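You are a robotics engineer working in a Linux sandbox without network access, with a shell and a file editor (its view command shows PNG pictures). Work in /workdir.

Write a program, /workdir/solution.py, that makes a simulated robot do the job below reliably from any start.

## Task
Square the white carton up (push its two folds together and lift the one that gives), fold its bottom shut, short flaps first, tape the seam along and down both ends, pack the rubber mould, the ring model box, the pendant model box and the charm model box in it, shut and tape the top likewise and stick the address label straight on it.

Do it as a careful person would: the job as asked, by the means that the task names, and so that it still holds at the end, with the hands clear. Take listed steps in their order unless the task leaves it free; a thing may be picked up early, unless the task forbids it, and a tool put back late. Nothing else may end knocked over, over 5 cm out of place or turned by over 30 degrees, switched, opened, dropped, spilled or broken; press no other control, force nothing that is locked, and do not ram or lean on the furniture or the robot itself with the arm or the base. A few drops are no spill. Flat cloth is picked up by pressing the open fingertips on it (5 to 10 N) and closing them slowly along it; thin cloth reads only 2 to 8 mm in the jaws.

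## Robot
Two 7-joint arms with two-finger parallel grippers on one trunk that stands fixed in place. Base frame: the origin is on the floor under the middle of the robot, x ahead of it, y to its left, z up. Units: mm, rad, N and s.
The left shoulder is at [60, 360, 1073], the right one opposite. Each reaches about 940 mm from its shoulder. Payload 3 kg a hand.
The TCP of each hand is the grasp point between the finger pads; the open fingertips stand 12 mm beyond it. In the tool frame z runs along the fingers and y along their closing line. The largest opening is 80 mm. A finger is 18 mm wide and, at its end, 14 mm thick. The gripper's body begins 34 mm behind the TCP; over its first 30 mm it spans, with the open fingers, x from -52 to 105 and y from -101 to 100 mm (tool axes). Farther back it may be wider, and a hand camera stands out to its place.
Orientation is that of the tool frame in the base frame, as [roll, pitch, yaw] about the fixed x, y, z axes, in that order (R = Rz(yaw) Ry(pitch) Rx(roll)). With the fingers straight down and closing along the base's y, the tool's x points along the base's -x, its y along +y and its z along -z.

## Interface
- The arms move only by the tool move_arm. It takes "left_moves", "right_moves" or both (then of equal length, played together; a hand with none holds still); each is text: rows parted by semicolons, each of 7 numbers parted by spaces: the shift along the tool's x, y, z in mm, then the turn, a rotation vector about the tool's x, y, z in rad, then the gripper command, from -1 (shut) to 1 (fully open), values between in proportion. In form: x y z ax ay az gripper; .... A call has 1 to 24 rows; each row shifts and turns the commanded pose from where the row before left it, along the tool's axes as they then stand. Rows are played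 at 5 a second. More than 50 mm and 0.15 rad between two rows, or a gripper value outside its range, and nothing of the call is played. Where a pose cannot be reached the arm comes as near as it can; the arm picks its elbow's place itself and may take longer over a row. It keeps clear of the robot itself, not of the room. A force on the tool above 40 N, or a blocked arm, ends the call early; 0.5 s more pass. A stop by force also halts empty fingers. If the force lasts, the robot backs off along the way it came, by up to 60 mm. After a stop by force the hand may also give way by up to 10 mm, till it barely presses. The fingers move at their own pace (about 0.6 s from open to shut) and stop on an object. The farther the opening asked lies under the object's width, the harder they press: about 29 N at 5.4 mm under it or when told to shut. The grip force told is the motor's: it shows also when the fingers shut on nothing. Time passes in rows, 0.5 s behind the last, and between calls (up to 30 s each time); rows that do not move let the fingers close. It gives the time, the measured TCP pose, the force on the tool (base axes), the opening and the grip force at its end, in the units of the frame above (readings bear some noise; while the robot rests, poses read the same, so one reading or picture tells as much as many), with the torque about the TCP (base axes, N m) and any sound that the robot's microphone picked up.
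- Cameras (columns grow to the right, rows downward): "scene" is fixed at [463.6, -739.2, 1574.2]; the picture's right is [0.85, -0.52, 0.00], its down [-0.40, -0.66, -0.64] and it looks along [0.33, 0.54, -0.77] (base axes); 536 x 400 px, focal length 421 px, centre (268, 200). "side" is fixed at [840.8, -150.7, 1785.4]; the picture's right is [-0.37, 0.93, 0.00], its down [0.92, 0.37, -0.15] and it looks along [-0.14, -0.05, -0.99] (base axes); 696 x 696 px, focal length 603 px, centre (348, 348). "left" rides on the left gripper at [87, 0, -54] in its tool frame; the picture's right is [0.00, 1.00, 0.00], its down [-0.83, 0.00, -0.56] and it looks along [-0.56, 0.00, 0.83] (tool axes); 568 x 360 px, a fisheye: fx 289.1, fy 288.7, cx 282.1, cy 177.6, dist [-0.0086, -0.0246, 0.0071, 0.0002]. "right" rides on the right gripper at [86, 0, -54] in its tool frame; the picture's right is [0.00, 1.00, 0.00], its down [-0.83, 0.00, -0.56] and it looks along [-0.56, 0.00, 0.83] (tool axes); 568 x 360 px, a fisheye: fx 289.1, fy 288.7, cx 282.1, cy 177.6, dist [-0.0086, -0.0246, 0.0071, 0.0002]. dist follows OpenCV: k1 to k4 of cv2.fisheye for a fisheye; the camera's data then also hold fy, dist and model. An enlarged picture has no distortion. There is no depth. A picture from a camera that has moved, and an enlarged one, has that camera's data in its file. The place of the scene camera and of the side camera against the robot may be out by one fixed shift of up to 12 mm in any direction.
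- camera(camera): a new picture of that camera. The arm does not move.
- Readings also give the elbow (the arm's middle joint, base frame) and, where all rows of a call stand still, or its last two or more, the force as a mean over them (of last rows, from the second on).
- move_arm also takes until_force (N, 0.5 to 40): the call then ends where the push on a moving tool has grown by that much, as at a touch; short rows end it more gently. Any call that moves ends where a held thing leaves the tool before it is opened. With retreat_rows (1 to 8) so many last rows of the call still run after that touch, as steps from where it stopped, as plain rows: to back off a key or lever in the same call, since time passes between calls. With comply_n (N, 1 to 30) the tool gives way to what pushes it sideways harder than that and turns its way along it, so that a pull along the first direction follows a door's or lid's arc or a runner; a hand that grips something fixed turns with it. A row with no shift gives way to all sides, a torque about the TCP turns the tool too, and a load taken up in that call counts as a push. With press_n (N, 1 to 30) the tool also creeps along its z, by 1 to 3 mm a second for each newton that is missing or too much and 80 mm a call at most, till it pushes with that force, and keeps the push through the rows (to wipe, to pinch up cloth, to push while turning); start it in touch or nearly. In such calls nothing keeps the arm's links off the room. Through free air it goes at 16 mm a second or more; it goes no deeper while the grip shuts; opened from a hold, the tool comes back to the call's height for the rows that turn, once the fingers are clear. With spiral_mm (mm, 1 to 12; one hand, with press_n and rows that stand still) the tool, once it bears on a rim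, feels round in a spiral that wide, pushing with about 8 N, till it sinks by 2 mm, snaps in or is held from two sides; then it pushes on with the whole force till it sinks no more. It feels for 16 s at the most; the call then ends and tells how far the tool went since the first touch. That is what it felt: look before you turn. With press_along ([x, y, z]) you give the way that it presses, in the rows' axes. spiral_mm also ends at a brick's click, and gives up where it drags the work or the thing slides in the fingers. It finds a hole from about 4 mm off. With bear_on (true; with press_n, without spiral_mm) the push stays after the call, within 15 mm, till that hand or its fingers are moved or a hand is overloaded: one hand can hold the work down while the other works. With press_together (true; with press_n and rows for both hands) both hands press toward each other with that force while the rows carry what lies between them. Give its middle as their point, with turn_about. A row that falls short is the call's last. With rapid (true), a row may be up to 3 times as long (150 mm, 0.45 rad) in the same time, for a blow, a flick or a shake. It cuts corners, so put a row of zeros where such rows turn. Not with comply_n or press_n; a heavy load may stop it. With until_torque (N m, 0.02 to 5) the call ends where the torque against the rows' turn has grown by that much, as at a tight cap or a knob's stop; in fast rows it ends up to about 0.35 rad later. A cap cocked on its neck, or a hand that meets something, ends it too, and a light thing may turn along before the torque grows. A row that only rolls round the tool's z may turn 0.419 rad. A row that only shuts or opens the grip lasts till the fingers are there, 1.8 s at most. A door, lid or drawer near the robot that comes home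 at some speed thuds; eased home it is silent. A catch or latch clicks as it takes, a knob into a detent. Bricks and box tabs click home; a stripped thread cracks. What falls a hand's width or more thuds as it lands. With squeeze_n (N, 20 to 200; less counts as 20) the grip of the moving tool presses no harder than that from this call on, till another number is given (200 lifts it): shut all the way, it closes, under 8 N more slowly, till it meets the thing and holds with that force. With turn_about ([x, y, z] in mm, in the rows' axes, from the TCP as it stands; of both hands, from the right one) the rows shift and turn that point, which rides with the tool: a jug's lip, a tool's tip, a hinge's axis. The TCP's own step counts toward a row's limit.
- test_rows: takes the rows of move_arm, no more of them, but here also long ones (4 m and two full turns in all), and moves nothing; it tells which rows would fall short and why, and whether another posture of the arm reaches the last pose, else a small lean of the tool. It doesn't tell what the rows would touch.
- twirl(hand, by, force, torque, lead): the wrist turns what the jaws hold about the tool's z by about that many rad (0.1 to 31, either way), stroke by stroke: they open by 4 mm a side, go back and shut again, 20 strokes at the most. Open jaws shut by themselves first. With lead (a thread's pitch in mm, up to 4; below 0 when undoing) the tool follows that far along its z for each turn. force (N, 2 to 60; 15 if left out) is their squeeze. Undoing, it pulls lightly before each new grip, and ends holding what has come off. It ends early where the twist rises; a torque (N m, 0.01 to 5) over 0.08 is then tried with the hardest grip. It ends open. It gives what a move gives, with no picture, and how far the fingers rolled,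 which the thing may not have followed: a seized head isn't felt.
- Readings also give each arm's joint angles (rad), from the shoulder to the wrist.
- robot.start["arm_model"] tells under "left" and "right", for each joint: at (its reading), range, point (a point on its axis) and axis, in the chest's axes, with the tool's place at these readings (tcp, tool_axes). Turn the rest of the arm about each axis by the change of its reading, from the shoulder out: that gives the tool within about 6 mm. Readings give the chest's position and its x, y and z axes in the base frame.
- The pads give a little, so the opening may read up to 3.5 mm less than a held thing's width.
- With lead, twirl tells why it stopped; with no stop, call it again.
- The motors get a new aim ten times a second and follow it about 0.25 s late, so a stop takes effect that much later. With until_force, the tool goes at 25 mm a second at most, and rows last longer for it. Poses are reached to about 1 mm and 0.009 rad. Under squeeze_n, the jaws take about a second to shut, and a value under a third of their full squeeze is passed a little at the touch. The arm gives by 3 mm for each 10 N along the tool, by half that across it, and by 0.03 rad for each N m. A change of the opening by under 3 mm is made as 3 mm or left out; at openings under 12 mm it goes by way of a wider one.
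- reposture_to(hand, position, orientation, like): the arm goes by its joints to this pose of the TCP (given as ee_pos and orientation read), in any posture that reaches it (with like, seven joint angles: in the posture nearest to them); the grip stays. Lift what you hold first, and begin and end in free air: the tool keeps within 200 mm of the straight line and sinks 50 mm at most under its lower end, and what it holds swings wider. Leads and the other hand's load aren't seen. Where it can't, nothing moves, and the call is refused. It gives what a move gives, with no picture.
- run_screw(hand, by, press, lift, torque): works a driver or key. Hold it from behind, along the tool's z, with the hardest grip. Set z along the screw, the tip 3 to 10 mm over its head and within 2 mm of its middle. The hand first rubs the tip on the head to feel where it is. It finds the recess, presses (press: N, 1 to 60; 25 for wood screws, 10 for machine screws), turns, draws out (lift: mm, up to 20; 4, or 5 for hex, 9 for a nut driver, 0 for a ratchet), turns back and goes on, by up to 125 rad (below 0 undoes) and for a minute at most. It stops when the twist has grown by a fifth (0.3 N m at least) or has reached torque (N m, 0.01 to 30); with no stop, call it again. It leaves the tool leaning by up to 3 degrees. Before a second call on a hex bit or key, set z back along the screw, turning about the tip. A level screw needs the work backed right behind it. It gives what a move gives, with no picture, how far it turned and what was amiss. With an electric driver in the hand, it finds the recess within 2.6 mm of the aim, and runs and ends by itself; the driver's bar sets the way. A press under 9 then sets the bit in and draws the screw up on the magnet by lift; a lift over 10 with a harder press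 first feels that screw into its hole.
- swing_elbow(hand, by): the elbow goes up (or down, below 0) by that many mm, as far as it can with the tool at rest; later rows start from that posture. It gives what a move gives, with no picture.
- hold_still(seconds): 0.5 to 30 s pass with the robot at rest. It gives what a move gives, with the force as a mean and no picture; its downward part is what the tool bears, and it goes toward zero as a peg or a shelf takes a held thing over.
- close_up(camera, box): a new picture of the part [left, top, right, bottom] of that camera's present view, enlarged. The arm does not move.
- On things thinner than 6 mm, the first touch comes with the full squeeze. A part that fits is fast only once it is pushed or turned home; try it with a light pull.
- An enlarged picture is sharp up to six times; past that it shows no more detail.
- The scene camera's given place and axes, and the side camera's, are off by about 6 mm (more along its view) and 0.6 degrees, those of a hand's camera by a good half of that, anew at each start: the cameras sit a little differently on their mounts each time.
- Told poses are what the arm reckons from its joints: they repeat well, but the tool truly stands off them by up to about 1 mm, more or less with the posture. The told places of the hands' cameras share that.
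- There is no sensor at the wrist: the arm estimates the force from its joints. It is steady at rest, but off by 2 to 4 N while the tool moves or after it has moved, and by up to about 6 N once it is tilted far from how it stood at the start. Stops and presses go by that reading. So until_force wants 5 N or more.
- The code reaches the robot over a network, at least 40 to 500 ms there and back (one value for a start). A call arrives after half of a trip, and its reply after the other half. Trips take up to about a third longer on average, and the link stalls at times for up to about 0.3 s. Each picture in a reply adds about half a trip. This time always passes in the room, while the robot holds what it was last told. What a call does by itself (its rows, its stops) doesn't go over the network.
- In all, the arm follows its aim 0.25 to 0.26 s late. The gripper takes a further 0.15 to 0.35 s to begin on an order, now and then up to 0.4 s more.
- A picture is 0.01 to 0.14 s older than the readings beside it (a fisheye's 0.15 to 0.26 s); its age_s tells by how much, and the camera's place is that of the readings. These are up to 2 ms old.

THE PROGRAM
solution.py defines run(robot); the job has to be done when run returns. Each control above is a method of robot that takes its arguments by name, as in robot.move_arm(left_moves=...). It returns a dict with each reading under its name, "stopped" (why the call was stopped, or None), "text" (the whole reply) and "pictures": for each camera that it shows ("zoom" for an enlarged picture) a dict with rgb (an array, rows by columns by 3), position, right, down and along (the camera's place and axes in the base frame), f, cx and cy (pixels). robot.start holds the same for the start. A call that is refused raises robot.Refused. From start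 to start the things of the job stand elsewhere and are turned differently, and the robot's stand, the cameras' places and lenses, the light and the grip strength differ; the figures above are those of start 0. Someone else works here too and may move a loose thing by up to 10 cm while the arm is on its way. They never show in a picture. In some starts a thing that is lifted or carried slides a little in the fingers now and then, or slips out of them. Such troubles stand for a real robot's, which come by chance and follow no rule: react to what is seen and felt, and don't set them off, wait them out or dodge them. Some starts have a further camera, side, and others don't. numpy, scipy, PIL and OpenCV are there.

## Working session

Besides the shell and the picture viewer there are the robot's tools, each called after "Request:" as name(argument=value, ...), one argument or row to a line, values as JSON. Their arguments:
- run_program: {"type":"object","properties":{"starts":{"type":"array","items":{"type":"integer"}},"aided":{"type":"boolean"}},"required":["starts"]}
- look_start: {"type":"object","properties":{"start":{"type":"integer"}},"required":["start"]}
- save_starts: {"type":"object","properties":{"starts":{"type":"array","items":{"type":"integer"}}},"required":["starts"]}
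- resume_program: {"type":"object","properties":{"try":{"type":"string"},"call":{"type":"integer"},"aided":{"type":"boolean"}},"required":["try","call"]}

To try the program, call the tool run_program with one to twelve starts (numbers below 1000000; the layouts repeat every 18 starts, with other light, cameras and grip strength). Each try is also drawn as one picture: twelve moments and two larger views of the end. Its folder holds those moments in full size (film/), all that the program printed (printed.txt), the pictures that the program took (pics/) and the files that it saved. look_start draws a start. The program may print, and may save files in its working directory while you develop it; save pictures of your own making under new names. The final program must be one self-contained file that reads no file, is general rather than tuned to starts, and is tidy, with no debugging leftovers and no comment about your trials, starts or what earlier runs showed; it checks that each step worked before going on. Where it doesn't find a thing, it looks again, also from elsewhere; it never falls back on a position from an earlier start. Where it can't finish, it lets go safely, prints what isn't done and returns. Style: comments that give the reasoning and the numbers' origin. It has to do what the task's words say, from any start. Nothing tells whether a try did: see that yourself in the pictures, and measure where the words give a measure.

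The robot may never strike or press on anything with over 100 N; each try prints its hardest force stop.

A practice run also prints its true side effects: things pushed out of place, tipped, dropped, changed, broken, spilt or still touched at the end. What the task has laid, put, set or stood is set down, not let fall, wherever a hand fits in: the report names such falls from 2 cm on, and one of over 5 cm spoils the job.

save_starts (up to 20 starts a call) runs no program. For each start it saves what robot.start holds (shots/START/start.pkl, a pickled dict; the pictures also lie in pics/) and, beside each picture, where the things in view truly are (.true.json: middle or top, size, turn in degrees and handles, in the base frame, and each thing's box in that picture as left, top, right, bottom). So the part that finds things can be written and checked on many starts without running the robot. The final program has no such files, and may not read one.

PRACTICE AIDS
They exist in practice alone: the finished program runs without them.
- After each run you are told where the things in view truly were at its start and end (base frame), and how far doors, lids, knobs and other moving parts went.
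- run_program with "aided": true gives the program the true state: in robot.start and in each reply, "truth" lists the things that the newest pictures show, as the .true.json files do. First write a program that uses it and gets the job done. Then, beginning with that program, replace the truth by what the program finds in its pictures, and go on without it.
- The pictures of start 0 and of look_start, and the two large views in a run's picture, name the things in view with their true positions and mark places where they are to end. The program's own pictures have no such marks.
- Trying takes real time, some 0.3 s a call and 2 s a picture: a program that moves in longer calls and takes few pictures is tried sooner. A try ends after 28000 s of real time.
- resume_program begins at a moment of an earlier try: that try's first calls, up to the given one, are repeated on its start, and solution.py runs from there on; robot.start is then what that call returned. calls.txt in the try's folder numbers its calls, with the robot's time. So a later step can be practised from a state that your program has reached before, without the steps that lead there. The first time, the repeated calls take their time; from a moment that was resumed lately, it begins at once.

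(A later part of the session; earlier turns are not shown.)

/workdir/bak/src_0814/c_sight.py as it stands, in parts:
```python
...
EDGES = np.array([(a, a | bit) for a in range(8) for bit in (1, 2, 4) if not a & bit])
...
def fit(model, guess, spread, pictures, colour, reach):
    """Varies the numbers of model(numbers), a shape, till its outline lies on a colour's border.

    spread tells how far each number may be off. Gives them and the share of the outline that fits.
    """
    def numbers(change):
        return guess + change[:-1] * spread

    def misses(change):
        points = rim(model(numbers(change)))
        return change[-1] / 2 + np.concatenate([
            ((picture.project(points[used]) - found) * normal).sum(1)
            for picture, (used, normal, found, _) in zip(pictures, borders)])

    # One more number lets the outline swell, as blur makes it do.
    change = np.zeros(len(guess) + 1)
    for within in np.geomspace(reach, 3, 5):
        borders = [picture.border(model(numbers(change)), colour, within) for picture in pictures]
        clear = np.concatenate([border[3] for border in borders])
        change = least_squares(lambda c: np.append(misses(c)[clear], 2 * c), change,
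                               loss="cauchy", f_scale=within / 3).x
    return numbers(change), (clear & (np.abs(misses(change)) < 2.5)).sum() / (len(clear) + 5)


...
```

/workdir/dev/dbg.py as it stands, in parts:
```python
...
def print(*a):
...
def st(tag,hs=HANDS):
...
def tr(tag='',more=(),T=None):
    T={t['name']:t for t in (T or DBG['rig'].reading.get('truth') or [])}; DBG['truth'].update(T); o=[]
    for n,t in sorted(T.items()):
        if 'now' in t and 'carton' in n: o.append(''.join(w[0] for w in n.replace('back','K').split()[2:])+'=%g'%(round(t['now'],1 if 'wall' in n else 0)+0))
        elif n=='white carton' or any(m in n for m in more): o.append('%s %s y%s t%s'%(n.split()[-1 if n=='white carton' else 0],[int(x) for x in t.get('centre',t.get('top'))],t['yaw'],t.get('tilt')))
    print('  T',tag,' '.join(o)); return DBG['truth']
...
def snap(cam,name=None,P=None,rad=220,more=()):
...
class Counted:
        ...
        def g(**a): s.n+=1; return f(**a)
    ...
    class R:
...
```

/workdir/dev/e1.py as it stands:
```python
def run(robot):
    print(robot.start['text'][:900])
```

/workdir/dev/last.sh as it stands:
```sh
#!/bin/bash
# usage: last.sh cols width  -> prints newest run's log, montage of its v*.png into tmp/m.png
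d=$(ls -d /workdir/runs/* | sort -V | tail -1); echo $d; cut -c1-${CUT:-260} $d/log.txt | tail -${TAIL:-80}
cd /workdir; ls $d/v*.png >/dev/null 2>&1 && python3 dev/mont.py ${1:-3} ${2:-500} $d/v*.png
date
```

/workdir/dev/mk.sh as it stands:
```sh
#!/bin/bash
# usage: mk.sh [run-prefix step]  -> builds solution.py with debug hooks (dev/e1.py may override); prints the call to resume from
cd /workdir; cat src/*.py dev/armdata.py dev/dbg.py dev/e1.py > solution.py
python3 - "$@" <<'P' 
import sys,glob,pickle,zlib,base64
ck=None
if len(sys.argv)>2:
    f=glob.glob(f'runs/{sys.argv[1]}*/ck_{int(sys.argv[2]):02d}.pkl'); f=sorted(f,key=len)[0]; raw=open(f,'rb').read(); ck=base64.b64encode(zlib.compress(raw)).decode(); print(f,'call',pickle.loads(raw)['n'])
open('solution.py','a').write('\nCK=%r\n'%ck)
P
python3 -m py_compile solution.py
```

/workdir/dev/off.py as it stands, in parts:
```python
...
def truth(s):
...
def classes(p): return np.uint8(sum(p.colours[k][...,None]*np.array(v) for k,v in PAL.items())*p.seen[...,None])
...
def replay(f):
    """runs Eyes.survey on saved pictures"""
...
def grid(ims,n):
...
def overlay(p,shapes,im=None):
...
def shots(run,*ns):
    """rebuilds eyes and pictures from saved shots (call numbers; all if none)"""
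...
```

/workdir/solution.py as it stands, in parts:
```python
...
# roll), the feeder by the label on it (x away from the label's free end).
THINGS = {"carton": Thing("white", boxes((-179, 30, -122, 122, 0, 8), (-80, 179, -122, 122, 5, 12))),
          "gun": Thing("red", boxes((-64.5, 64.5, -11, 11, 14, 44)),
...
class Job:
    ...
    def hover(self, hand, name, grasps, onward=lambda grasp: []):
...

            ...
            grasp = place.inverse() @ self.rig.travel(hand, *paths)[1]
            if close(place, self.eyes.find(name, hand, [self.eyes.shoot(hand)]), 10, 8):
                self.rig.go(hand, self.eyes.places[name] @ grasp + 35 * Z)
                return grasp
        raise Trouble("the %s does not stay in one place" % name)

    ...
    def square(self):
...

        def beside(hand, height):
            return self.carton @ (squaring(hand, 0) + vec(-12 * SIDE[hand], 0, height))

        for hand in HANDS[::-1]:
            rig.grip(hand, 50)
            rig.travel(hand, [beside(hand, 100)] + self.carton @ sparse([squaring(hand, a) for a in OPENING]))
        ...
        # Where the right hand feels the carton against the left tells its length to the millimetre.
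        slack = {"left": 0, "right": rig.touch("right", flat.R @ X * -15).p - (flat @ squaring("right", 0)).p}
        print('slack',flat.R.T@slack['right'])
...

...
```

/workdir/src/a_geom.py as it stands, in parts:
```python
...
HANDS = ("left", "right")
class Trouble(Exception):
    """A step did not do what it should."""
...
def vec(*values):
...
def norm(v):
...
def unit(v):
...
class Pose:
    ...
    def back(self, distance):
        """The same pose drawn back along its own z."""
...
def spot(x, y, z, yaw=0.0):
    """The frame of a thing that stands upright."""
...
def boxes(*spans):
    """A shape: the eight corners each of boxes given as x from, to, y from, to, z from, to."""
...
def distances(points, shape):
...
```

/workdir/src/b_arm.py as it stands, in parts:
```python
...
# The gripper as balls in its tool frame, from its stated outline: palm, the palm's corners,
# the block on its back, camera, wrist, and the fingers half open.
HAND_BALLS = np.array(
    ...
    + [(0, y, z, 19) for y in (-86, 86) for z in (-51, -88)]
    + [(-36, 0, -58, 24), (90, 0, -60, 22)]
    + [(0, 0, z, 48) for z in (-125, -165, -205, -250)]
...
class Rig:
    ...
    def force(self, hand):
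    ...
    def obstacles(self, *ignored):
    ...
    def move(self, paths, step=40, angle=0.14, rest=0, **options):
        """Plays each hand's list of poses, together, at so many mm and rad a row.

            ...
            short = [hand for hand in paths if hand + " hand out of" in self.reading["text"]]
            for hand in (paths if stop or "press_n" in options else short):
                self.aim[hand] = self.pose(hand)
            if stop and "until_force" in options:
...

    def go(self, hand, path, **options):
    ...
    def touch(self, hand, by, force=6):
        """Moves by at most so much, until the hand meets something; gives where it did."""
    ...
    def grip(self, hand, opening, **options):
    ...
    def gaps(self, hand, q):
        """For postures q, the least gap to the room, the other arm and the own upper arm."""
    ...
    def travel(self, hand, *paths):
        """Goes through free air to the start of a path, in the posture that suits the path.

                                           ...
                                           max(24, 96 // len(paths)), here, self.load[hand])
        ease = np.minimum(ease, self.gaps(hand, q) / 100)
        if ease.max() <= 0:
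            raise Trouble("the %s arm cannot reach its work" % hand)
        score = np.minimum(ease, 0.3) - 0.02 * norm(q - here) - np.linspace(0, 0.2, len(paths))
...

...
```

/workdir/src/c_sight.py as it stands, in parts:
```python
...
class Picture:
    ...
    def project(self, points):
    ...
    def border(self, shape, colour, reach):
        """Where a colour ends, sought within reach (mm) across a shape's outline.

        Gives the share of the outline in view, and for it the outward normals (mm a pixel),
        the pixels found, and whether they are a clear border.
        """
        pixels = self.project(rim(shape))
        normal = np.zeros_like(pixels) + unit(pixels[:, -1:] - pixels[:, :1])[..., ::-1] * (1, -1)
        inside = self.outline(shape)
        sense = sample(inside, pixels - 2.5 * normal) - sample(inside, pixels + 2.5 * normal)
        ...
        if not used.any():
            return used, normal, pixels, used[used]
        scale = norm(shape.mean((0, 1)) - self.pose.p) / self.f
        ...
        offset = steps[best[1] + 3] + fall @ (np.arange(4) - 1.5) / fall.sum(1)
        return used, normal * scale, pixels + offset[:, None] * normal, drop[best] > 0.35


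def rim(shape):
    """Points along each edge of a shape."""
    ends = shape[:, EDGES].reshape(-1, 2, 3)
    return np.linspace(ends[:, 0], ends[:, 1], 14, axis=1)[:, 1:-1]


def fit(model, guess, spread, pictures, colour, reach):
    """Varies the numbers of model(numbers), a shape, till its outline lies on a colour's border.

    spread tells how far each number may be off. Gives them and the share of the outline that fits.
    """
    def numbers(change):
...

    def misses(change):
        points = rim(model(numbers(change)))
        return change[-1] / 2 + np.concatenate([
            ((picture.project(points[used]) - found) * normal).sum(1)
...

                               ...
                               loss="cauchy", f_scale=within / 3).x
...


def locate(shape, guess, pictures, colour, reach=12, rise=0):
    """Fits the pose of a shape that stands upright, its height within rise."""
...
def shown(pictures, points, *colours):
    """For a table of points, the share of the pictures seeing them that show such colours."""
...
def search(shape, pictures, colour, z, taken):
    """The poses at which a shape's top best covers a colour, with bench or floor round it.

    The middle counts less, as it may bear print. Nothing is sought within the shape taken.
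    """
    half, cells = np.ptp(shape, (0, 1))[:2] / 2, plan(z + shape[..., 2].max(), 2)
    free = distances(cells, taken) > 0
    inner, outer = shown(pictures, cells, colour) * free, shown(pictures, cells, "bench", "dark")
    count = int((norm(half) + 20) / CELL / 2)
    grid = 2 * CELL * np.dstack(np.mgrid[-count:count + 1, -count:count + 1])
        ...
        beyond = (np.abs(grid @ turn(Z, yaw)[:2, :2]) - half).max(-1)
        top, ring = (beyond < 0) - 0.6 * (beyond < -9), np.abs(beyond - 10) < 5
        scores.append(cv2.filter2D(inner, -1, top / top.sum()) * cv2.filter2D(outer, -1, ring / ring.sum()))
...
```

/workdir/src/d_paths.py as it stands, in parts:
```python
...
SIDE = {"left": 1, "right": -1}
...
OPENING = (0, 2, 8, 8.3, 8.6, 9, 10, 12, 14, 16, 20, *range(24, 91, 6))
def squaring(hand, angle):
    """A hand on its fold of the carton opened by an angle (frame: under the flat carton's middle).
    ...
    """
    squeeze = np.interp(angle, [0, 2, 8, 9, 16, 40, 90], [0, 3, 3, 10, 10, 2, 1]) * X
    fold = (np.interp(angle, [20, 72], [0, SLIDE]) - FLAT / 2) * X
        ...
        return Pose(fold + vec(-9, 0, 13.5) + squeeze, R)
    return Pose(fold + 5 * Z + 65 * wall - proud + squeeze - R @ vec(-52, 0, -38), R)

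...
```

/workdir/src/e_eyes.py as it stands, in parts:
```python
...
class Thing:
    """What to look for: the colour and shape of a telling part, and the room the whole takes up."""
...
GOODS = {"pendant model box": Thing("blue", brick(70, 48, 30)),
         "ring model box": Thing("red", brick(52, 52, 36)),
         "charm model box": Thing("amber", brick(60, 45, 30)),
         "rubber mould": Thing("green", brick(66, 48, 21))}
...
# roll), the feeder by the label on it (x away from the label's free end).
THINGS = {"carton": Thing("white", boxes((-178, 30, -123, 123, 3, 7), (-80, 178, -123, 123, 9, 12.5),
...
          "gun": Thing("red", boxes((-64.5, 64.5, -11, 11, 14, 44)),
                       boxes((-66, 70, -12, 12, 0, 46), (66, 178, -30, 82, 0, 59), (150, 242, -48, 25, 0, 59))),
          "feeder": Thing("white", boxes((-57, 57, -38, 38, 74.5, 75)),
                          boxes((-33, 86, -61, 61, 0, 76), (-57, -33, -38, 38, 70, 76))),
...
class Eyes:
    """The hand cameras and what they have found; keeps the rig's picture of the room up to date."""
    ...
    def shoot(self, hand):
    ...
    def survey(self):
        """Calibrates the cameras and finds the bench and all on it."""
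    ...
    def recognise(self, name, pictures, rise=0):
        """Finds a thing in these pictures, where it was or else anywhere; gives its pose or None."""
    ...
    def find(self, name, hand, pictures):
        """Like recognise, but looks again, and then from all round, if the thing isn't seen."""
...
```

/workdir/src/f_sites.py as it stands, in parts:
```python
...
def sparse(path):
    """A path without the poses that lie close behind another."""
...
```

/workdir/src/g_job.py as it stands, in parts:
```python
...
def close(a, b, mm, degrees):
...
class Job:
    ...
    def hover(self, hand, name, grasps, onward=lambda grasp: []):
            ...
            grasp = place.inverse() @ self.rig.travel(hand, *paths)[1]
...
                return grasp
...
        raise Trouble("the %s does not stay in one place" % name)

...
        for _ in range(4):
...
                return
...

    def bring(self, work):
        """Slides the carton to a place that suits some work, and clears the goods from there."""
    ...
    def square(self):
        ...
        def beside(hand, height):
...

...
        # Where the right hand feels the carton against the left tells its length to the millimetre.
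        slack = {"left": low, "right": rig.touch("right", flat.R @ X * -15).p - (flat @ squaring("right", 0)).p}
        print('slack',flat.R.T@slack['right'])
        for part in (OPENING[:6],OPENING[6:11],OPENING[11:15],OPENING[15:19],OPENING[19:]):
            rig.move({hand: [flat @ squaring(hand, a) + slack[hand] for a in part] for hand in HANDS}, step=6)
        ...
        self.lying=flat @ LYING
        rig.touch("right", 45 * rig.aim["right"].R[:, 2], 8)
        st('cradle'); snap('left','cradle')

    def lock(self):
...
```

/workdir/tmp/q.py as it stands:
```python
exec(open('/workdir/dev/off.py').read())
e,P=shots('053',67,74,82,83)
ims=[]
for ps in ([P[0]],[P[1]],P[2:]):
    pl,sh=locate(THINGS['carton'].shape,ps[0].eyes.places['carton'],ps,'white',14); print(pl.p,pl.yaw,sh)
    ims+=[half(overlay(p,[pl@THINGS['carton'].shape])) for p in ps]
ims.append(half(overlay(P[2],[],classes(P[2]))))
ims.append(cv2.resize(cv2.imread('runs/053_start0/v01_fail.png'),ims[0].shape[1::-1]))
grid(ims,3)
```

```bash
cd /workdir && export OMP_NUM_THREADS=1 && python3 - <<'E'
p='src/e_eyes.py'; s=open(p).read()
s=s.replace('''Thing("white", boxes((-179, 30, -122, 122, 0, 8), (-80, 179, -122, 122, 5, 12))),''','''Thing("white", boxes((-178, 30, -123, 123, 3, 7), (-80, 178, -123, 123, 9, 12.5),
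                                          (-181, 181, -47, 47, 3, 8))),''')
open(p,'w').write(s)
p='src/c_sight.py'; s=open(p).read()
s=s.replace('''    return numbers(change), (clear & (np.abs(misses(change)) < 2.5)).sum() / (len(clear) + 5)
''','''    # A shape that is off lengthwise still fits along its sides, so its ends count separately.
    ways = unit(np.gradient(rim(model(numbers(change))), axis=1))
    sides = np.concatenate([np.abs(ways[border[0]] @ ways[2, 0]) > 0.7 for border in borders])
    fits = clear & (np.abs(misses(change)) < 3)
    return numbers(change), min(fits[part].sum() / (part.sum() + 3) for part in (sides, ~sides))
''')
open(p,'w').write(s)
p='src/g_job.py'; s=open(p).read()
a=s.index('        for hand in HANDS[::-1]:\n            rig.grip(hand, 50)'); b=s.index("        # Where the right hand feels")
s=s[:a]+'''        self.take_stand({hand: [beside(hand, 110)] + [squaring(hand, a) for a in OPENING] for hand in HANDS}, 50)
        flat = self.carton
        rig.move({hand: flat @ [beside(hand, 30), beside(hand, 6)] for hand in HANDS}, step=20)
        # The left fold is only 7 mm high, so that hand feels for the bench.
        low = (rig.touch("left", -15 * Z).p - (flat @ beside("left", -2)).p) * Z
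        rig.move({"left": [flat @ beside("left", 0) + low, flat @ squaring("left", 0) + low],
                  "right": flat @ [beside("right", 0), squaring("right", 0) + 5 * X]}, step=5)
'''+s[b:]
s=s.replace('slack = {"left": 0,','slack = {"left": low,')
s=s.replace("return self.carton @ (squaring(hand, 0) + vec(-12 * SIDE[hand], 0, height))","return squaring(hand, 0) + vec(-12 * SIDE[hand], 0, height)")
s=s.replace('''    def bring(self, work):''','''    def take_stand(self, paths, opening):
        """Brings hands to the starts of their paths on the carton, and looks at it from there."""
        for _ in range(4):
            carton = self.carton
            for hand, path in paths.items():
                self.rig.grip(hand, opening)
                self.rig.travel(hand, carton @ sparse(path))
            seen = self.eyes.recognise("carton", [self.eyes.shoot(hand) for hand in paths])
            if seen and close(carton, seen, 10, 5):
                return
            if not seen:
                self.eyes.find("carton", hand, [])
        raise Trouble("the carton is not seen from where the hands begin")

    def bring(self, work):''')
s=s.replace('''            if close(place, self.eyes.find(name, hand, [self.eyes.shoot(hand)]), 10, 8):
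                self.rig.go(hand, self.eyes.places[name] @ grasp + 35 * Z)
                return grasp
''','''            seen = self.eyes.recognise(name, [self.eyes.shoot(hand)])
            if seen and close(place, seen, 10, 8):
                self.rig.go(hand, seen @ grasp + 35 * Z)
                return grasp
            if not seen:
                self.eyes.find(name, hand, [])
''')
open(p,'w').write(s)
p='src/b_arm.py'; s=open(p).read()
s=s.replace('''        ease = np.minimum(ease, self.gaps(hand, q) / 100)
        if ease.max() <= 0:
''','''        ease = np.minimum(ease, self.gaps(hand, q) / 100)
        if ease.max() <= 0:
''')
open(p,'w').write(s)
E
python3 tmp/q.py; python3 tmp/v6.py runs/052_start{7,12}/survey.pkl; echo > dev/e1.py; dev/mk.sh 053 2
```

```text
[ 608.22 -256.96  739.5 ] -95.30745232290805 0.7272727272727273
[ 594.12 -242.21  739.5 ] -97.30271204841397 0.6268656716417911
[ 596.32 -238.8   739.5 ] -95.88085439881941 0.2631578947368421
7 20s 532.5 -927.5 277.5 ['charm model box'] [77, 82, 96, 91, 86, 32, 10, 12, 18, 91, 17, 79, 82, 96, 87, 81, 32, 15, 29, 9, 86, 28] err 2.1 [1024. -537. 1024. -117.]
12 18s 432.5 -830.0 375.0 [] [76, 82, 83, 74, 77, 85, 60, 53, 79, 84, 83, 76, 87, 84, 62, 53] err 1.1 [ 869. -433.  845.  -13.]
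runs/053_start0/ck_02.pkl call 74
```

```bash
cd /workdir && export OMP_NUM_THREADS=1 && cat >> dev/off.py <<'E'
def marks(p,shape,colour='white',im=None,reach=4):
    im=np.ascontiguousarray(overlay(p,[shape],im)[::-1,::-1]); u,n,f,c=p.border(shape,colour,reach)
    for q,ok in zip(f,c): cv2.circle(im,tuple(np.int32(q+.5)),2,(0,255,0) if ok else (0,0,255),-1)
    return im[::-1,::-1]
E
cat > tmp/q.py <<'E'
exec(open('/workdir/dev/off.py').read())
e,P=shots('053',82,83); S=THINGS['carton'].shape
pl,sh=locate(S,e.places['carton'],P,'white',14); print(pl.p,pl.yaw,sh)
T=spot(594.9,-240.4,740,-96.8)
ims=[cv2.resize(marks(p,q@S)[150:330,200:640],None,fx=1.7,fy=1.7) for q in (pl,T) for p in P]
grid(ims,2); print(truth(7)['charm model box'])
E
python3 tmp/q.py
```

```text
[ 596.32 -238.8   739.5 ] -95.88085439881941 0.2631578947368421
{'name': 'charm model box', 'centre': [788.0, 16.0, 755.0], 'size': [60.0, 45.0, 30.0], 'yaw': 92.0, 'tilt': 0, 'foot_top_z': [740.0, 770.0], 'box': [220, 238, 260, 269]}
```

View /workdir/tmp/m.png

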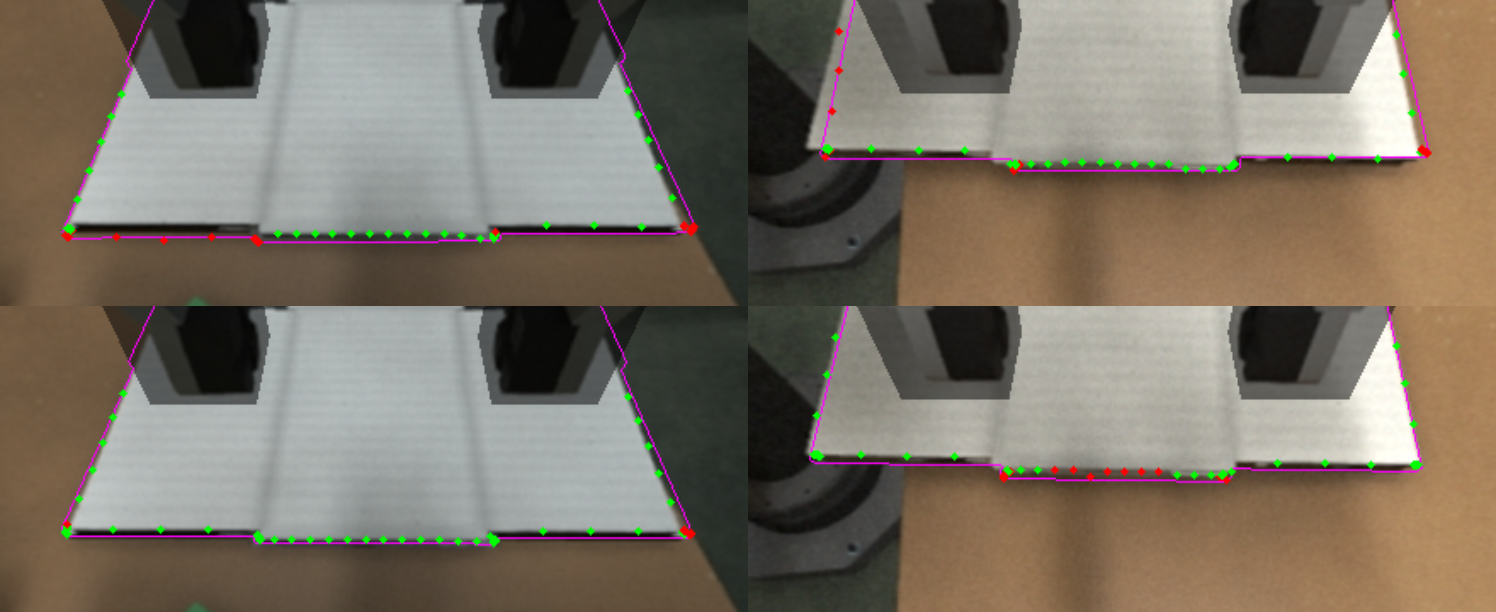

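```bash
cd /workdir && export OMP_NUM_THREADS=1 && python3 - <<'E'
p='src/c_sight.py'; s=open(p).read()
s=s.replace('''        pixels = self.project(rim(shape))
        normal = np.zeros_like(pixels) + unit(pixels[:, -1:] - pixels[:, :1])[..., ::-1] * (1, -1)
''','''        points, ways = rim(shape)
        pixels = self.project(points[None])
        normal = unit(self.project(points + ways) - pixels)[..., ::-1] * (1, -1)
''')
s=s.replace('''            return used, normal, pixels, used[used]''','''            return used[0], normal, pixels, used[used]''')
s=s.replace('''        return used, normal * scale,''','''        return used[0], normal * scale,''')
s=s.replace('''Gives the share of the outline in view, and for it the outward normals (mm a pixel),
        the pixels found,''','''Gives which points of its rim are on the outline and in view, and for these the outward
        normals (mm a pixel), the pixels found,''')
a=s.index('def rim('); b=s.index('def fit(')
s=s[:a]+'''def rim(shape):
    """Points every 5 mm along a shape's edges, and the directions of the edges there."""
    start, end = shape[:, EDGES].reshape(-1, 2, 3).transpose(1, 0, 2)
    count = norm(end - start).round() // 5
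    edge, step = np.nonzero(np.arange(count.max()) < count[:, None])
    way = (end - start)[edge]
    return start[edge] + way * ((step + 0.5) / count[edge])[:, None], unit(way)


'''+s[b:]
s=s.replace("points = rim(model(numbers(change)))\n","points = rim(model(numbers(change)))[0]\n")
s=s.replace('''    ways = unit(np.gradient(rim(model(numbers(change))), axis=1))
    sides = np.concatenate([np.abs(ways[border[0]] @ ways[2, 0]) > 0.7 for border in borders])
''','''    shape = model(numbers(change))
    lengthwise = np.abs(rim(shape)[1] @ unit(shape[0, 4] - shape[0, 0])) > 0.7
    sides = np.concatenate([lengthwise[border[0]] for border in borders])
''')
open(p,'w').write(s)
p='src/e_eyes.py'; s=open(p).read()
s=s.replace('''boxes((-178, 30, -123, 123, 3, 7), (-80, 178, -123, 123, 9, 12.5),
                                          (-181, 181, -47, 47, 3, 8))''','''boxes((-178, 30, -122, 122, 6, 7), (-80, 178, -123, 123, 11, 12),
                                          (-180, 180, -47, 47, 6, 8))''')
open(p,'w').write(s)
E
cat > tmp/q.py <<'E'
exec(open('/workdir/dev/off.py').read())
e,P=shots('053',74,82,83,87); S=THINGS['carton'].shape
for ps in (P[:1],P[1:3],P[3:]):
    t=time.time(); pl,sh=locate(S,spot(600,-235,739.5,-93),ps,'white',14); print(pl.p,pl.yaw,sh,time.time()-t)
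D=pickle.load(open('runs/052_start7/survey.pkl','rb'))
pics=[]; _f=Eyes.furnish
def f(s,p,*a,**k): pics[:]=p; _f(s,p,*a,**k)
Eyes.furnish=f
e,T=replay('runs/052_start7/survey.pkl'); q=spot(788,16,740,92); B=GOODS['charm model box'].shape
print(locate(B,q,pics,'amber',14)[1]); ims=[]; cl=[]
for p in pics:
    x,y=np.int32(p.project(q.p+15*Z)); x,y=839-x,559-y
    if 40<x<800 and 40<y<520:
        c=lambda im: cv2.resize(im[y-40:y+40,x-40:x+40],None,fx=2.4,fy=2.4); ims.append(c(overlay(p,[]))); cl.append(c(overlay(p,[],classes(p))))
grid(ims+cl,len(ims)); print([g.p for g in search(B,pics,'amber',740,e.rig.obstacles('charm model box'))])
E
python3 tmp/q.py
```

```text
[ 595.58 -240.75  739.5 ] -96.69995934862558 0.9135802469135802 0.04699134826660156
[ 596.24 -239.38  739.5 ] -96.64678341028755 0.75 0.07038688659667969
[ 594.32 -241.52  739.5 ] -96.65012133210752 0.8755186721991701 0.04789161682128906
0.698744769874477
[array([782.5,   5. , 740. ]), array([785.,  25., 740.]), array([782.5, -15. , 740. ]), array([765.,  -5., 740.])]
```

View /workdir/tmp/m.png

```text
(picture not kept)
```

```bash
cd /workdir && export OMP_NUM_THREADS=1 && python3 - <<'E'
p='src/c_sight.py'; s=open(p).read()
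s=s.replace('''    The middle counts less, as it may bear print. Nothing is sought within the shape taken.
''','''    White amid the colour counts too, as the boxes bear labels. A thing's sides show in some
    pictures only, which squaring the shares plays down. Nothing is sought within the shape taken.
''')
s=s.replace('''    free = distances(cells, taken) > 0
    inner, outer = shown(pictures, cells, colour) * free, shown(pictures, cells, "bench", "dark")
''','''    amid = cv2.morphologyEx(shown(pictures, cells, colour), cv2.MORPH_CLOSE, np.ones((17, 17)))
    inner = amid * shown(pictures, cells, *{colour, "white"}) * (distances(cells, taken) > 0)
    outer = shown(pictures, cells, "bench", "dark")
''')
s=s.replace("top, ring = (beyond < 0) - 0.6 * (beyond < -9), np.abs(beyond - 10) < 5","top, ring = beyond < 0, np.abs(beyond - 10) < 5")
open(p,'w').write(s)
E
(python3 tmp/v6.py runs/052_start{0,2,3,5,6}/survey.pkl > tmp/o1 & python3 tmp/v6.py runs/052_start{7,9,10,12,14}/survey.pkl > tmp/o2; wait); cut -c1-150 tmp/o1 tmp/o2; dev/mk.sh 053 2
```

```text
0 19s 482.5 -927.5 272.5 [] [81, 61, 95, 85, 85, 77, 88, 0, 82, 60, 93, 78, 84, 75, 87, 0] err 1.3 [ 961. -586.  860. -178.]
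2 18s 382.5 -782.5 427.5 [] [80, 67, 94, 80, 88, 84, 89, 0, 80, 66, 84, 60, 72, 54, 74, 0] err 2.3 [ 792. -353.  839.   65.]
3 18s 332.5 -882.5 325.0 [] [86, 68, 88, 75, 80, 87, 85, 0, 83, 69, 85, 71, 78, 89, 81, 0] err 1.1 [ 815. -437.  805.  -18.]
5 16s 432.5 -830.0 375.0 [] [82, 73, 96, 87, 86, 87, 89, 0, 79, 67, 92, 82, 83, 83, 90, 0] err 2.9 [ 906. -496.  869.  -78.]
6 16s 432.5 -825.0 375.0 [] [82, 47, 87, 70, 82, 84, 81, 0, 84, 45, 88, 67, 78, 81, 78, 0] err 1.8 [ 851. -417.  885.    1.]
7 19s 532.5 -927.5 277.5 [] [84, 76, 97, 90, 83, 31, 22, 16, 77, 91, 0, 83, 81, 97, 86, 79, 70, 88, 0] err 2.5 [1025. -538. 1026. -118.]
9 18s 335.0 -925.0 275.0 [] [75, 73, 90, 76, 78, 83, 85, 0, 80, 73, 94, 61, 78, 82, 84, 0] err 1.8 [ 816. -570.  814. -150.]
10 17s 332.5 -877.5 322.5 [] [76, 48, 85, 82, 68, 75, 80, 0, 73, 50, 79, 61, 66, 48, 71, 0] err 2.9 [ 795. -409.  813.   10.]
12 16s 432.5 -830.0 375.0 [] [85, 76, 86, 69, 78, 86, 61, 0, 84, 76, 86, 73, 84, 85, 60, 0] err 1.3 [ 872. -434.  848.  -15.]
14 17s 385.0 -830.0 375.0 [] [81, 53, 92, 82, 86, 79, 94, 0, 83, 57, 91, 67, 87, 81, 90, 0] err 1.2 [ 825. -528.  823. -108.]
runs/053_start0/ck_02.pkl call 74
```

Request:
resume_program(
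  try="053_start0",
  call=74,
  aided=true,
)

```text
start 0: the program ran to its end; ended at 195 s after 72 calls; force stops 0; side effects: none; picture: runs/055_start0/film.png
truly, at the start (base frame, mm): white carton middle [691.0, -287.0, 742.0], turned -70.0 degrees; rubber mould middle [670.0, 6.0, 750.0], turned 47.0 degrees; white carton inside top [652.0, -302.0, 818.0], turned -70.0 degrees; ring model box middle [591.0, -114.0, 758.0], turned 56.0 degrees; pendant model box middle [572.0, 30.0, 755.0], turned -119.0 degrees; charm model box middle [727.0, 161.0, 755.0], turned -25.0 degrees; address label middle [805.0, -32.0, 815.0], turned -98.0 degrees; white carton left bottom flap middle [604.0, -287.0, 748.0], turned to 0.0 degrees (shut 90.0, open 0.0); white carton front bottom flap middle [610.0, -317.0, 742.0], turned to 0.0 degrees (shut 90.0, open 0.0); white carton left wall middle [681.0, -259.0, 748.0], turned to 2.0 degrees (shut 90.0, open 0.0); white carton back bottom flap middle [662.0, -458.0, 751.0], turned to 0.0 degrees (shut 90.0, open 0.0); label feeder middle [831.0, -36.0, 777.0], turned -98.0 degrees; white carton left top flap middle [758.0, -230.0, 748.0], turned to 0.0 degrees (shut 90.0, open 0.0); white carton back wall middle [743.0, -428.0, 751.0], turned to 178.0 degrees (shut 90.0, open 0.0); white carton front top flap middle [772.0, -257.0, 742.0], turned to 0.0 degrees (shut 90.0, open 0.0); covering rubber slab middle [725.0, 500.0, 745.0], turned -90.0 degrees
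truly, at the end (base frame, mm): white carton middle [608.0, -145.0, 742.0], turned -100.0 degrees; rubber mould middle [670.0, 6.0, 750.0], turned 47.0 degrees; white carton inside top [566.0, -137.0, 818.0], turned -100.0 degrees; ring model box middle [582.0, 171.0, 758.0], turned 57.0 degrees; pendant model box middle [572.0, 30.0, 755.0], turned -119.0 degrees; charm model box middle [727.0, 161.0, 755.0], turned -25.0 degrees; address label middle [805.0, -32.0, 815.0], turned -98.0 degrees; white carton left top flap middle [695.0, -126.0, 768.0], turned to 0.0 degrees (shut 90.0, open 0.0); white carton left wall middle [614.0, -111.0, 768.0], turned to 17.3 degrees (shut 90.0, open 0.0); white carton back top flap middle [668.0, -301.0, 790.0], turned to 0.0 degrees (shut 90.0, open 0.0); white carton back wall middle [583.0, -286.0, 790.0], turned to 162.7 degrees (shut 90.0, open 0.0); white carton right top flap middle [658.0, -334.0, 764.0], turned to -0.0 degrees (shut 90.0, open 0.0); white carton left bottom flap middle [532.0, -97.0, 768.0], turned to 0.0 degrees (shut 90.0, open 0.0); white carton front top flap middle [693.0, -160.0, 742.0], turned to 0.4 degrees (shut 90.0, open 0.0); label feeder middle [831.0, -36.0, 777.0], turned -98.0 degrees; white carton back bottom flap middle [498.0, -271.0, 790.0], turned to 0.0 degrees (shut 90.0, open 0.0)
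truly, parts that move: white carton left bottom flap turns from 90 (shut) to 0 (open) degrees: 0 at the start, 0 to 0 on the way, 0 at the end; white carton front bottom flap turns from 90 (shut) to 0 (open) degrees: 0 at the start, 0 to 0.1 on the way, 0.1 at the end; white carton left wall turns from 90 (shut) to 0 (open) degrees: 2 at the start, 2 to 76.8 on the way, 17.3 at the end; white carton back bottom flap turns from 90 (shut) to 0 (open) degrees: 0 at the start, 0 to 0 on the way, 0 at the end; white carton left top flap turns from 90 (shut) to 0 (open) degrees: 0 at the start, 0 to 0 on the way, 0 at the end; white carton back wall turns from 90 (shut) to 0 (open) degrees: 178 at the start, 103.2 to 178 on the way, 162.7 at the end; white carton front top flap turns from 90 (shut) to 0 (open) degrees: 0 at the start, 0 to 0.4 on the way, 0.4 at the end; white carton back top flap turns from 90 (shut) to 0 (open) degrees: 0 at the start, 0 to 0 on the way, 0 at the end
```

```bash
cd /workdir && CUT=170 dev/last.sh 4 380
```

```text
/workdir/runs/055_start0
== 2 square the carton up #74 t=109
  see carton #83 [ 594.3 -238.7  739.5] -97.3 moved 3.5 1.1  
slack [-0.28  0.01 -0.7 ]
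9 t=128 l p[621.2 -49.8 754.3] F[ 3.2 20.9  4.5] o51.2 | r p[ 569.9 -421.2  771.7] F[ -2.3 -19.    1.5] o50.0
  T  carton [607, -162, 742] y-97.0 t0 Kbf=0 Kw=171.1 fbf=0 lbf=0 ltf=0 lw=8.9 rbf=0 rtf=0 rw=8.9
20 t=130 l p[621.4 -49.6 754.2] F[ 3.1 17.7  3. ] o51.2 | r p[ 571.4 -414.2  801.3] F[ -2.  -15.5   2.8] o50.0
  T  carton [607, -163, 742] y-97.0 t0 Kbf=0 Kw=159.3 fbf=0 lbf=0 ltf=0 lw=20.7 rbf=0 rtf=0 rw=20.7
42 t=132 l p[615.1 -82.7 753.7] F[ 1.5  4.3 -1.6] o51.2 | r p[ 570.6 -420.8  850.5] F[ 0.7 -2.9 -1.1] o50.0
  T  carton [602, -197, 742] y-97.0 t0 Kbf=0 Kw=138.3 fbf=0 lbf=0 ltf=0 lw=41.7 rbf=0 rtf=0 rw=41.7
66 t=135 l p[ 614.  -102.2  765.7] F[1.6 4.7 2.5] o51.1 | r p[ 572.1 -408.5  888.3] F[-1.5 -2.4  0.1] o50.0
  T  carton [600, -214, 748] y-97.0 t4 Kbf=0 Kw=126.9 fbf=0 lbf=0 ltf=0 lw=53.1 rbf=0 rtf=0 rw=53.1
90 t=138 l p[617.5 -86.7 770.6] F[-0.9 14.7 13.1] o51.1 | r p[ 577.6 -361.5  901. ] F[ -1.4 -11.7   1. ] o50.0
  T  carton [600, -216, 744] y-97.0 t1 Kbf=0 Ktf=0 Kw=103.2 lbf=0 ltf=0 lw=76.8 rbf=0 rtf=0 rw=76.8
cradle t=139 l p[617.6 -86.  771.1] F[-0.7  3.5  0.7] o51.1 | r p[ 577.2 -364.3  896.1] F[-1.7 -4.3  0.2] o50.0
  T v01_cradle carton [601, -213, 742] y-98.0 t0 Kbf=0 Ktf=0 Kw=104.6 lbf=0 ltf=0 lw=75.4 rbf=0 rtf=0 rw=75.4
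== 3 lock #99 t=139
alone t=143 l p[622.1 -31.1 968.8] F[ 0.6 -0.3  0.3] o51.1 | r p[ 577.8 -362.1  889.5] F[1.6 0.  0.4] o50.0
  T v02_alone carton [606, -162, 742] y-97.0 t0 Kbf=0 Ktf=0 Kw=153.2 lbf=0 ltf=0 lw=26.8 rbf=0 rtf=0 rw=26.8
  T v03_pre carton [606, -162, 742] y-97.0 t0 Kbf=0 Ktf=0 Kw=153.2 fbf=0 lbf=0 lw=26.8 rbf=0 rtf=0 rw=26.8
lock t=155 l p[ 511.9 -132.5  839.3] F[-0.3 -1.2 -2.2] o0.0 | r p[ 577.8 -362.2  889.5] F[ 1.8 -1.3 -1.8] o50.0
  T v04_lock carton [606, -162, 742] y-97.0 t0 Kbf=0 Ktf=0 Kw=153.2 fbf=0 lbf=0 lw=26.8 rbf=0 rtf=0 rw=26.8
lock t=156 l p[ 524.2 -151.6  839.7] F[-1.3  0.3 -1.3] o0.0 | r p[ 577.8 -362.2  889.5] F[ 1.7 -1.4 -1.7] o50.0
  T v05_lock carton [606, -162, 742] y-97.0 t0 Kbf=0 Ktf=0 Kw=153.2 fbf=0 lbf=0 lw=26.8 rbf=0 rtf=0 rw=26.8
lock t=158 l p[ 535.5 -159.   839.8] F[ 0.  -0.2 -1.4] o0.0 | r p[ 577.8 -362.2  889.5] F[ 2.4 -0.8 -1.8] o50.0
  T v06_lock carton [606, -162, 742] y-97.0 t0 Kbf=0 Ktf=0 Kw=153.2 fbf=0 lbf=0 lw=26.8 rbf=0 rtf=0 rw=26.8
lock t=159 l p[ 547.4 -162.3  839.6] F[ 0.   0.2 -1.6] o0.0 | r p[ 577.8 -362.3  889.4] F[ 1.7 -0.6 -1.9] o50.0
  T v07_lock carton [606, -162, 742] y-97.0 t0 Kbf=0 Ktf=0 Kw=153.2 fbf=0 lbf=0 lw=26.8 rbf=0 rtf=0 rw=26.8
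  T v08_free carton [606, -162, 742] y-97.0 t0 Kbf=0 Ktf=0 Kw=153.2 fbf=0 lbf=0 lw=26.8 rbf=0 rtf=0 rw=26.8
== 4 stand the carton on its top #127 t=168
roll t=186 l p[ 598.7 -126.6  871.8] F[-0.5 -0.2 -1.8] o40.0 | r p[ 568.9 -356.7  872.3] F[5.5 2.9 0.1] o40.0
  T v09_roll carton [606, -162, 742] y-97.0 t0 Kbf=0 Ktf=0 Kw=153.2 lbf=0 ltf=0 lw=26.8 rbf=0 rtf=0 rw=26.8
roll t=191 l p[ 659.9 -133.7  874.3] F[-0.4 -1.3 -2.2] o40.0 | r p[ 630.6 -365.9  874. ] F[5.9 4.5 2. ] o40.0
  T v10_roll carton [608, -145, 750] y-100.0 t5 Kbf=0 Ktf=0 Kw=163.1 ftf=0 lbf=0 ltf=0 lw=16.9 rtf=0 rw=16.9
roll t=195 l p[ 665.7  -85.8 1002.4] F[ 1.4 -0.1 -2.8] o40.0 | r p[ 624.5 -414.  1003.2] F[ 4.9  4.4 -0.3] o40.0
  T v11_roll carton [608, -145, 742] y-100.0 t0 Ktf=0 Kw=162.7 ftf=0 lbf=0 ltf=0 lw=17.3 rtf=0 rw=17.3
DONE #146 t=195
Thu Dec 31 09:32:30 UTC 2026
```

```bash
cd /workdir && export OMP_NUM_THREADS=1 && grep -h -o "stopped in row.*" runs/0[0-4]*/log.txt | awk '{print length, $0}' | sort -n | tail -n 1 | cut -c1-500; python3 - <<'E'
p='src/b_arm.py'; s=open(p).read()
s=s.replace('''            for hand in (paths if stop or "press_n" in options else short):
''','''            # A stop leaves both hands at their measured poses.
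            for hand in (HANDS if stop else short):
''')
open(p,'w').write(s)
p='src/d_paths.py'; s=open(p).read()
s=s.replace("[0, 3, 3, 10, 10, 2, 1]","[0, 3, 3, 10, 10, 3, 2]").replace("fold + 5 * Z + 65 * wall - proud + squeeze - R @ vec(-52, 0, -38)","fold + 6 * Z + 62 * wall - proud + squeeze - R @ vec(-46, 0, -38)")
open(p,'w').write(s)
p='src/g_job.py'; s=open(p).read()
s=s.replace("(OPENING[:6],OPENING[6:11],OPENING[11:15],OPENING[15:19],OPENING[19:])","(OPENING[:15],OPENING[15:16],OPENING[16:17],OPENING[17:19],OPENING[19:21],OPENING[21:])")
s=s.replace('''        rig.touch("right", 45 * rig.aim["right"].R[:, 2], 8)
        st('cradle'); snap('left','cradle')
''','''        for k in range(6):
            rig.go("right", rig.aim["right"].back(-7), step=4); st('cradle'); snap('left')
            if rig.force("right")[2]>15: break
        snap('scene','cradle',self.lying.p)
''')
open(p,'w').write(s)
E
echo "UNTIL=3" > dev/e1.py; dev/mk.sh 053 2
```

```text
90 stopped in row 9 (right hand): the force on the tool changed by as much as was asked; the 
runs/053_start0/ck_02.pkl call 74
```

Request:
resume_program(
  try="053_start0",
  call=74,
  aided=true,
)

```text
start 0: the program ran to its end; ended at 144 s after 34 calls; force stops 0; side effects: pc carton right is still touched; pc carton left is still touched; picture: runs/056_start0/film.png
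truly, at the start (base frame, mm): white carton middle [691.0, -287.0, 742.0], turned -70.0 degrees; rubber mould middle [670.0, 6.0, 750.0], turned 47.0 degrees; white carton inside top [652.0, -302.0, 818.0], turned -70.0 degrees; ring model box middle [591.0, -114.0, 758.0], turned 56.0 degrees; pendant model box middle [572.0, 30.0, 755.0], turned -119.0 degrees; charm model box middle [727.0, 161.0, 755.0], turned -25.0 degrees; address label middle [805.0, -32.0, 815.0], turned -98.0 degrees; white carton left bottom flap middle [604.0, -287.0, 748.0], turned to 0.0 degrees (shut 90.0, open 0.0); white carton front bottom flap middle [610.0, -317.0, 742.0], turned to 0.0 degrees (shut 90.0, open 0.0); white carton left wall middle [681.0, -259.0, 748.0], turned to 2.0 degrees (shut 90.0, open 0.0); white carton back bottom flap middle [662.0, -458.0, 751.0], turned to 0.0 degrees (shut 90.0, open 0.0); label feeder middle [831.0, -36.0, 777.0], turned -98.0 degrees; white carton left top flap middle [758.0, -230.0, 748.0], turned to 0.0 degrees (shut 90.0, open 0.0); white carton back wall middle [743.0, -428.0, 751.0], turned to 178.0 degrees (shut 90.0, open 0.0); white carton front top flap middle [772.0, -257.0, 742.0], turned to 0.0 degrees (shut 90.0, open 0.0); covering rubber slab middle [725.0, 500.0, 745.0], turned -90.0 degrees
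truly, at the end (base frame, mm): white carton middle [595.0, -255.0, 742.0], turned -97.0 degrees; rubber mould middle [670.0, 6.0, 750.0], turned 47.0 degrees; ring model box middle [582.0, 171.0, 758.0], turned 57.0 degrees; pendant model box middle [572.0, 30.0, 755.0], turned -119.0 degrees; charm model box middle [727.0, 161.0, 755.0], turned -25.0 degrees; address label middle [805.0, -32.0, 815.0], turned -98.0 degrees; white carton left wall middle [610.0, -142.0, 818.0], turned to 94.8 degrees (shut 90.0, open 0.0); white carton right wall middle [583.0, -354.0, 819.0], turned to 94.8 degrees (shut 90.0, open 0.0); white carton left bottom flap middle [528.0, -132.0, 818.0], turned to 0.0 degrees (shut 90.0, open 0.0); white carton right bottom flap middle [501.0, -344.0, 818.0], turned to -0.0 degrees (shut 90.0, open 0.0); white carton left top flap middle [691.0, -153.0, 818.0], turned to 0.0 degrees (shut 90.0, open 0.0); white carton right top flap middle [664.0, -365.0, 818.0], turned to -0.0 degrees (shut 90.0, open 0.0); white carton back wall middle [597.0, -242.0, 895.0], turned to 85.2 degrees (shut 90.0, open 0.0); white carton back bottom flap middle [511.0, -231.0, 895.0], turned to 0.0 degrees (shut 90.0, open 0.0); white carton back top flap middle [683.0, -253.0, 895.0], turned to 0.0 degrees (shut 90.0, open 0.0); white carton front bottom flap middle [510.0, -244.0, 742.0], turned to 0.0 degrees (shut 90.0, open 0.0)
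truly, parts that move: white carton left bottom flap turns from 90 (shut) to 0 (open) degrees: 0 at the start, 0 to 0 on the way, 0 at the end; white carton front bottom flap turns from 90 (shut) to 0 (open) degrees: 0 at the start, 0 to 0 on the way, 0 at the end; white carton left wall turns from 90 (shut) to 0 (open) degrees: 2 at the start, 2 to 95.1 on the way, 94.8 at the end; white carton back bottom flap turns from 90 (shut) to 0 (open) degrees: 0 at the start, 0 to 0 on the way, 0 at the end; white carton left top flap turns from 90 (shut) to 0 (open) degrees: 0 at the start, 0 to 0 on the way, 0 at the end; white carton back wall turns from 90 (shut) to 0 (open) degrees: 178 at the start, 85 to 178 on the way, 85.2 at the end; white carton front top flap turns from 90 (shut) to 0 (open) degrees: 0 at the start, 0 to 0 on the way, 0 at the end; white carton right wall turns from 90 (shut) to 0 (open) degrees: 2 at the start, 2 to 95.1 on the way, 94.8 at the end
```

```bash
cd /workdir && CUT=170 dev/last.sh 2 600 | sed 's/ [Kflr][bt]f=0//g'
```

```text
/workdir/runs/056_start0
== 2 square the carton up #74 t=109
  see carton #83 [ 594.3 -238.6  739.5] -97.3 moved 3.5 1.1  
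slack [-1.18  0.37  0.2 ]
42 t=133 l p[615.7 -83.9 753.3] F[ 1.6  8.  -1. ] o51.1 | r p[ 571.1 -419.6  852.3] F[-1.2 -6.4  2.6] o50.0
  T  carton [602, -198, 742] y-97.0 t0 Kw=136.8 lw=43.2 rw=43.2
48 t=134 l p[614.1 -94.6 753.8] F[ 3.   8.1 -1.1] o51.1 | r p[ 571.5 -418.8  864.4] F[-2.5 -5.7  4.5] o50.2
  T  carton [601, -209, 742] y-97.0 t0 Kw=130.3 lw=49.8 rw=49.8
54 t=136 l p[ 613.6 -100.6  758.8] F[2.1 4.7 0.5] o51.1 | r p[ 571.7 -415.6  872.9] F[-1.6 -3.6  0.2] o50.0
  T  carton [600, -216, 742] y-97.0 t0 Kw=125.7 lw=54.4 rw=54.4
66 t=137 l p[ 613.  -108.4  764.7] F[1.2 8.6 4.5] o51.1 | r p[ 572.1 -408.9  888.9] F[-2.3 -7.2  0.2] o50.0
  T  carton [599, -225, 745] y-97.0 t2 Kw=120 lw=60 rw=60
78 t=139 l p[ 614.8 -106.4  767.7] F[ 2.5 10.7  5.5] o51.1 | r p[ 575.2 -389.4  899.3] F[-0.9 -9.6 -0.5] o50.0
  T  carton [599, -236, 743] y-98.0 t1 Kw=106.6 lw=73.4 rw=73.4
90 t=141 l p[613.1 -98.5 764.1] F[1.1 3.1 1. ] o51.1 | r p[ 579.3 -356.1  902.5] F[-1.1 -4.7  0.3] o50.2
  T  carton [595, -255, 742] y-97.0 t0 Kw=85.2 lw=94.8 rw=94.8
cradle t=142 l p[613.5 -98.1 763.7] F[1.4 3.6 0.7] o51.1 | r p[ 579.2 -357.2  896.8] F[ 0.5 -3.   2.9] o50.0
  T  carton [595, -255, 742] y-97.0 t0 Kw=85 lw=95.1 rw=95.1
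cradle t=143 l p[613.6 -97.9 763.3] F[ 1.7  3.1 -0.3] o51.1 | r p[ 579.6 -359.4  890.1] F[ 0.6 -3.   2.3] o50.2
  T  carton [595, -255, 742] y-97.0 t0 Kw=85.1 lw=94.9 rw=94.9
cradle t=144 l p[613.4 -97.9 763.4] F[ 2.2  2.4 -0.3] o51.1 | r p[ 579.7 -359.7  889.7] F[-2.1 -1.5 15.9] o50.3
  T  carton [595, -255, 742] y-97.0 t0 Kw=85.2 lw=94.8 rw=94.8
  T v01_cradle carton [595, -255, 742] y-97.0 t0 Kw=85.2 lw=94.8 rw=94.8
DONE #108 t=144
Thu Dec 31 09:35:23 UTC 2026
```

```bash
cd /workdir && export OMP_NUM_THREADS=1 && python3 - <<'E'
p='src/d_paths.py'; s=open(p).read()
s=s.replace("[0, 2, 8, 9, 16, 40, 90], [0, 3, 3, 10, 10, 3, 2]","[0, 2, 8, 9, 16, 40, 66, 90], [0, 3, 3, 10, 10, 3, 4, -0.5]")
open(p,'w').write(s)
p='src/b_arm.py'; s=open(p).read()
s=s.replace("[(-36, 0, -58, 24), (90, 0, -60, 22)]","[(-36, 0, -58, 24), (90, 0, -60, 22), (-42, 42, -135, 25)]").replace("camera, wrist,","camera, guiding grip, wrist,")
open(p,'w').write(s)
p='src/g_job.py'; s=open(p).read()
s=s.replace("(OPENING[:15],OPENING[15:16],OPENING[16:17],OPENING[17:19],OPENING[19:21],OPENING[21:])","(OPENING[:19],OPENING[19:])")
s=s.replace('''        for k in range(6):
            rig.go("right", rig.aim["right"].back(-7), step=4); st('cradle'); snap('left')
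            if rig.force("right")[2]>15: break
        snap('scene','cradle',self.lying.p)
''','''        rig.touch("right", 30 * rig.aim["right"].R[:, 2], 9); st('cradle')
''')
open(p,'w').write(s)
p='dev/dbg.py'; s=open(p).read()
s=s.replace("if 'now' in t and 'carton' in n: o.append","if 'now' in t and 'carton' in n:\n            if abs(t['now'])>.5 and 'back wall' not in n and not ('right wall' in n and 'white carton left wall' in T): o.append")
open(p,'w').write(s)
E
echo "UNTIL=5" > dev/e1.py; dev/mk.sh 053 2
```

```text
runs/053_start0/ck_02.pkl call 74
```

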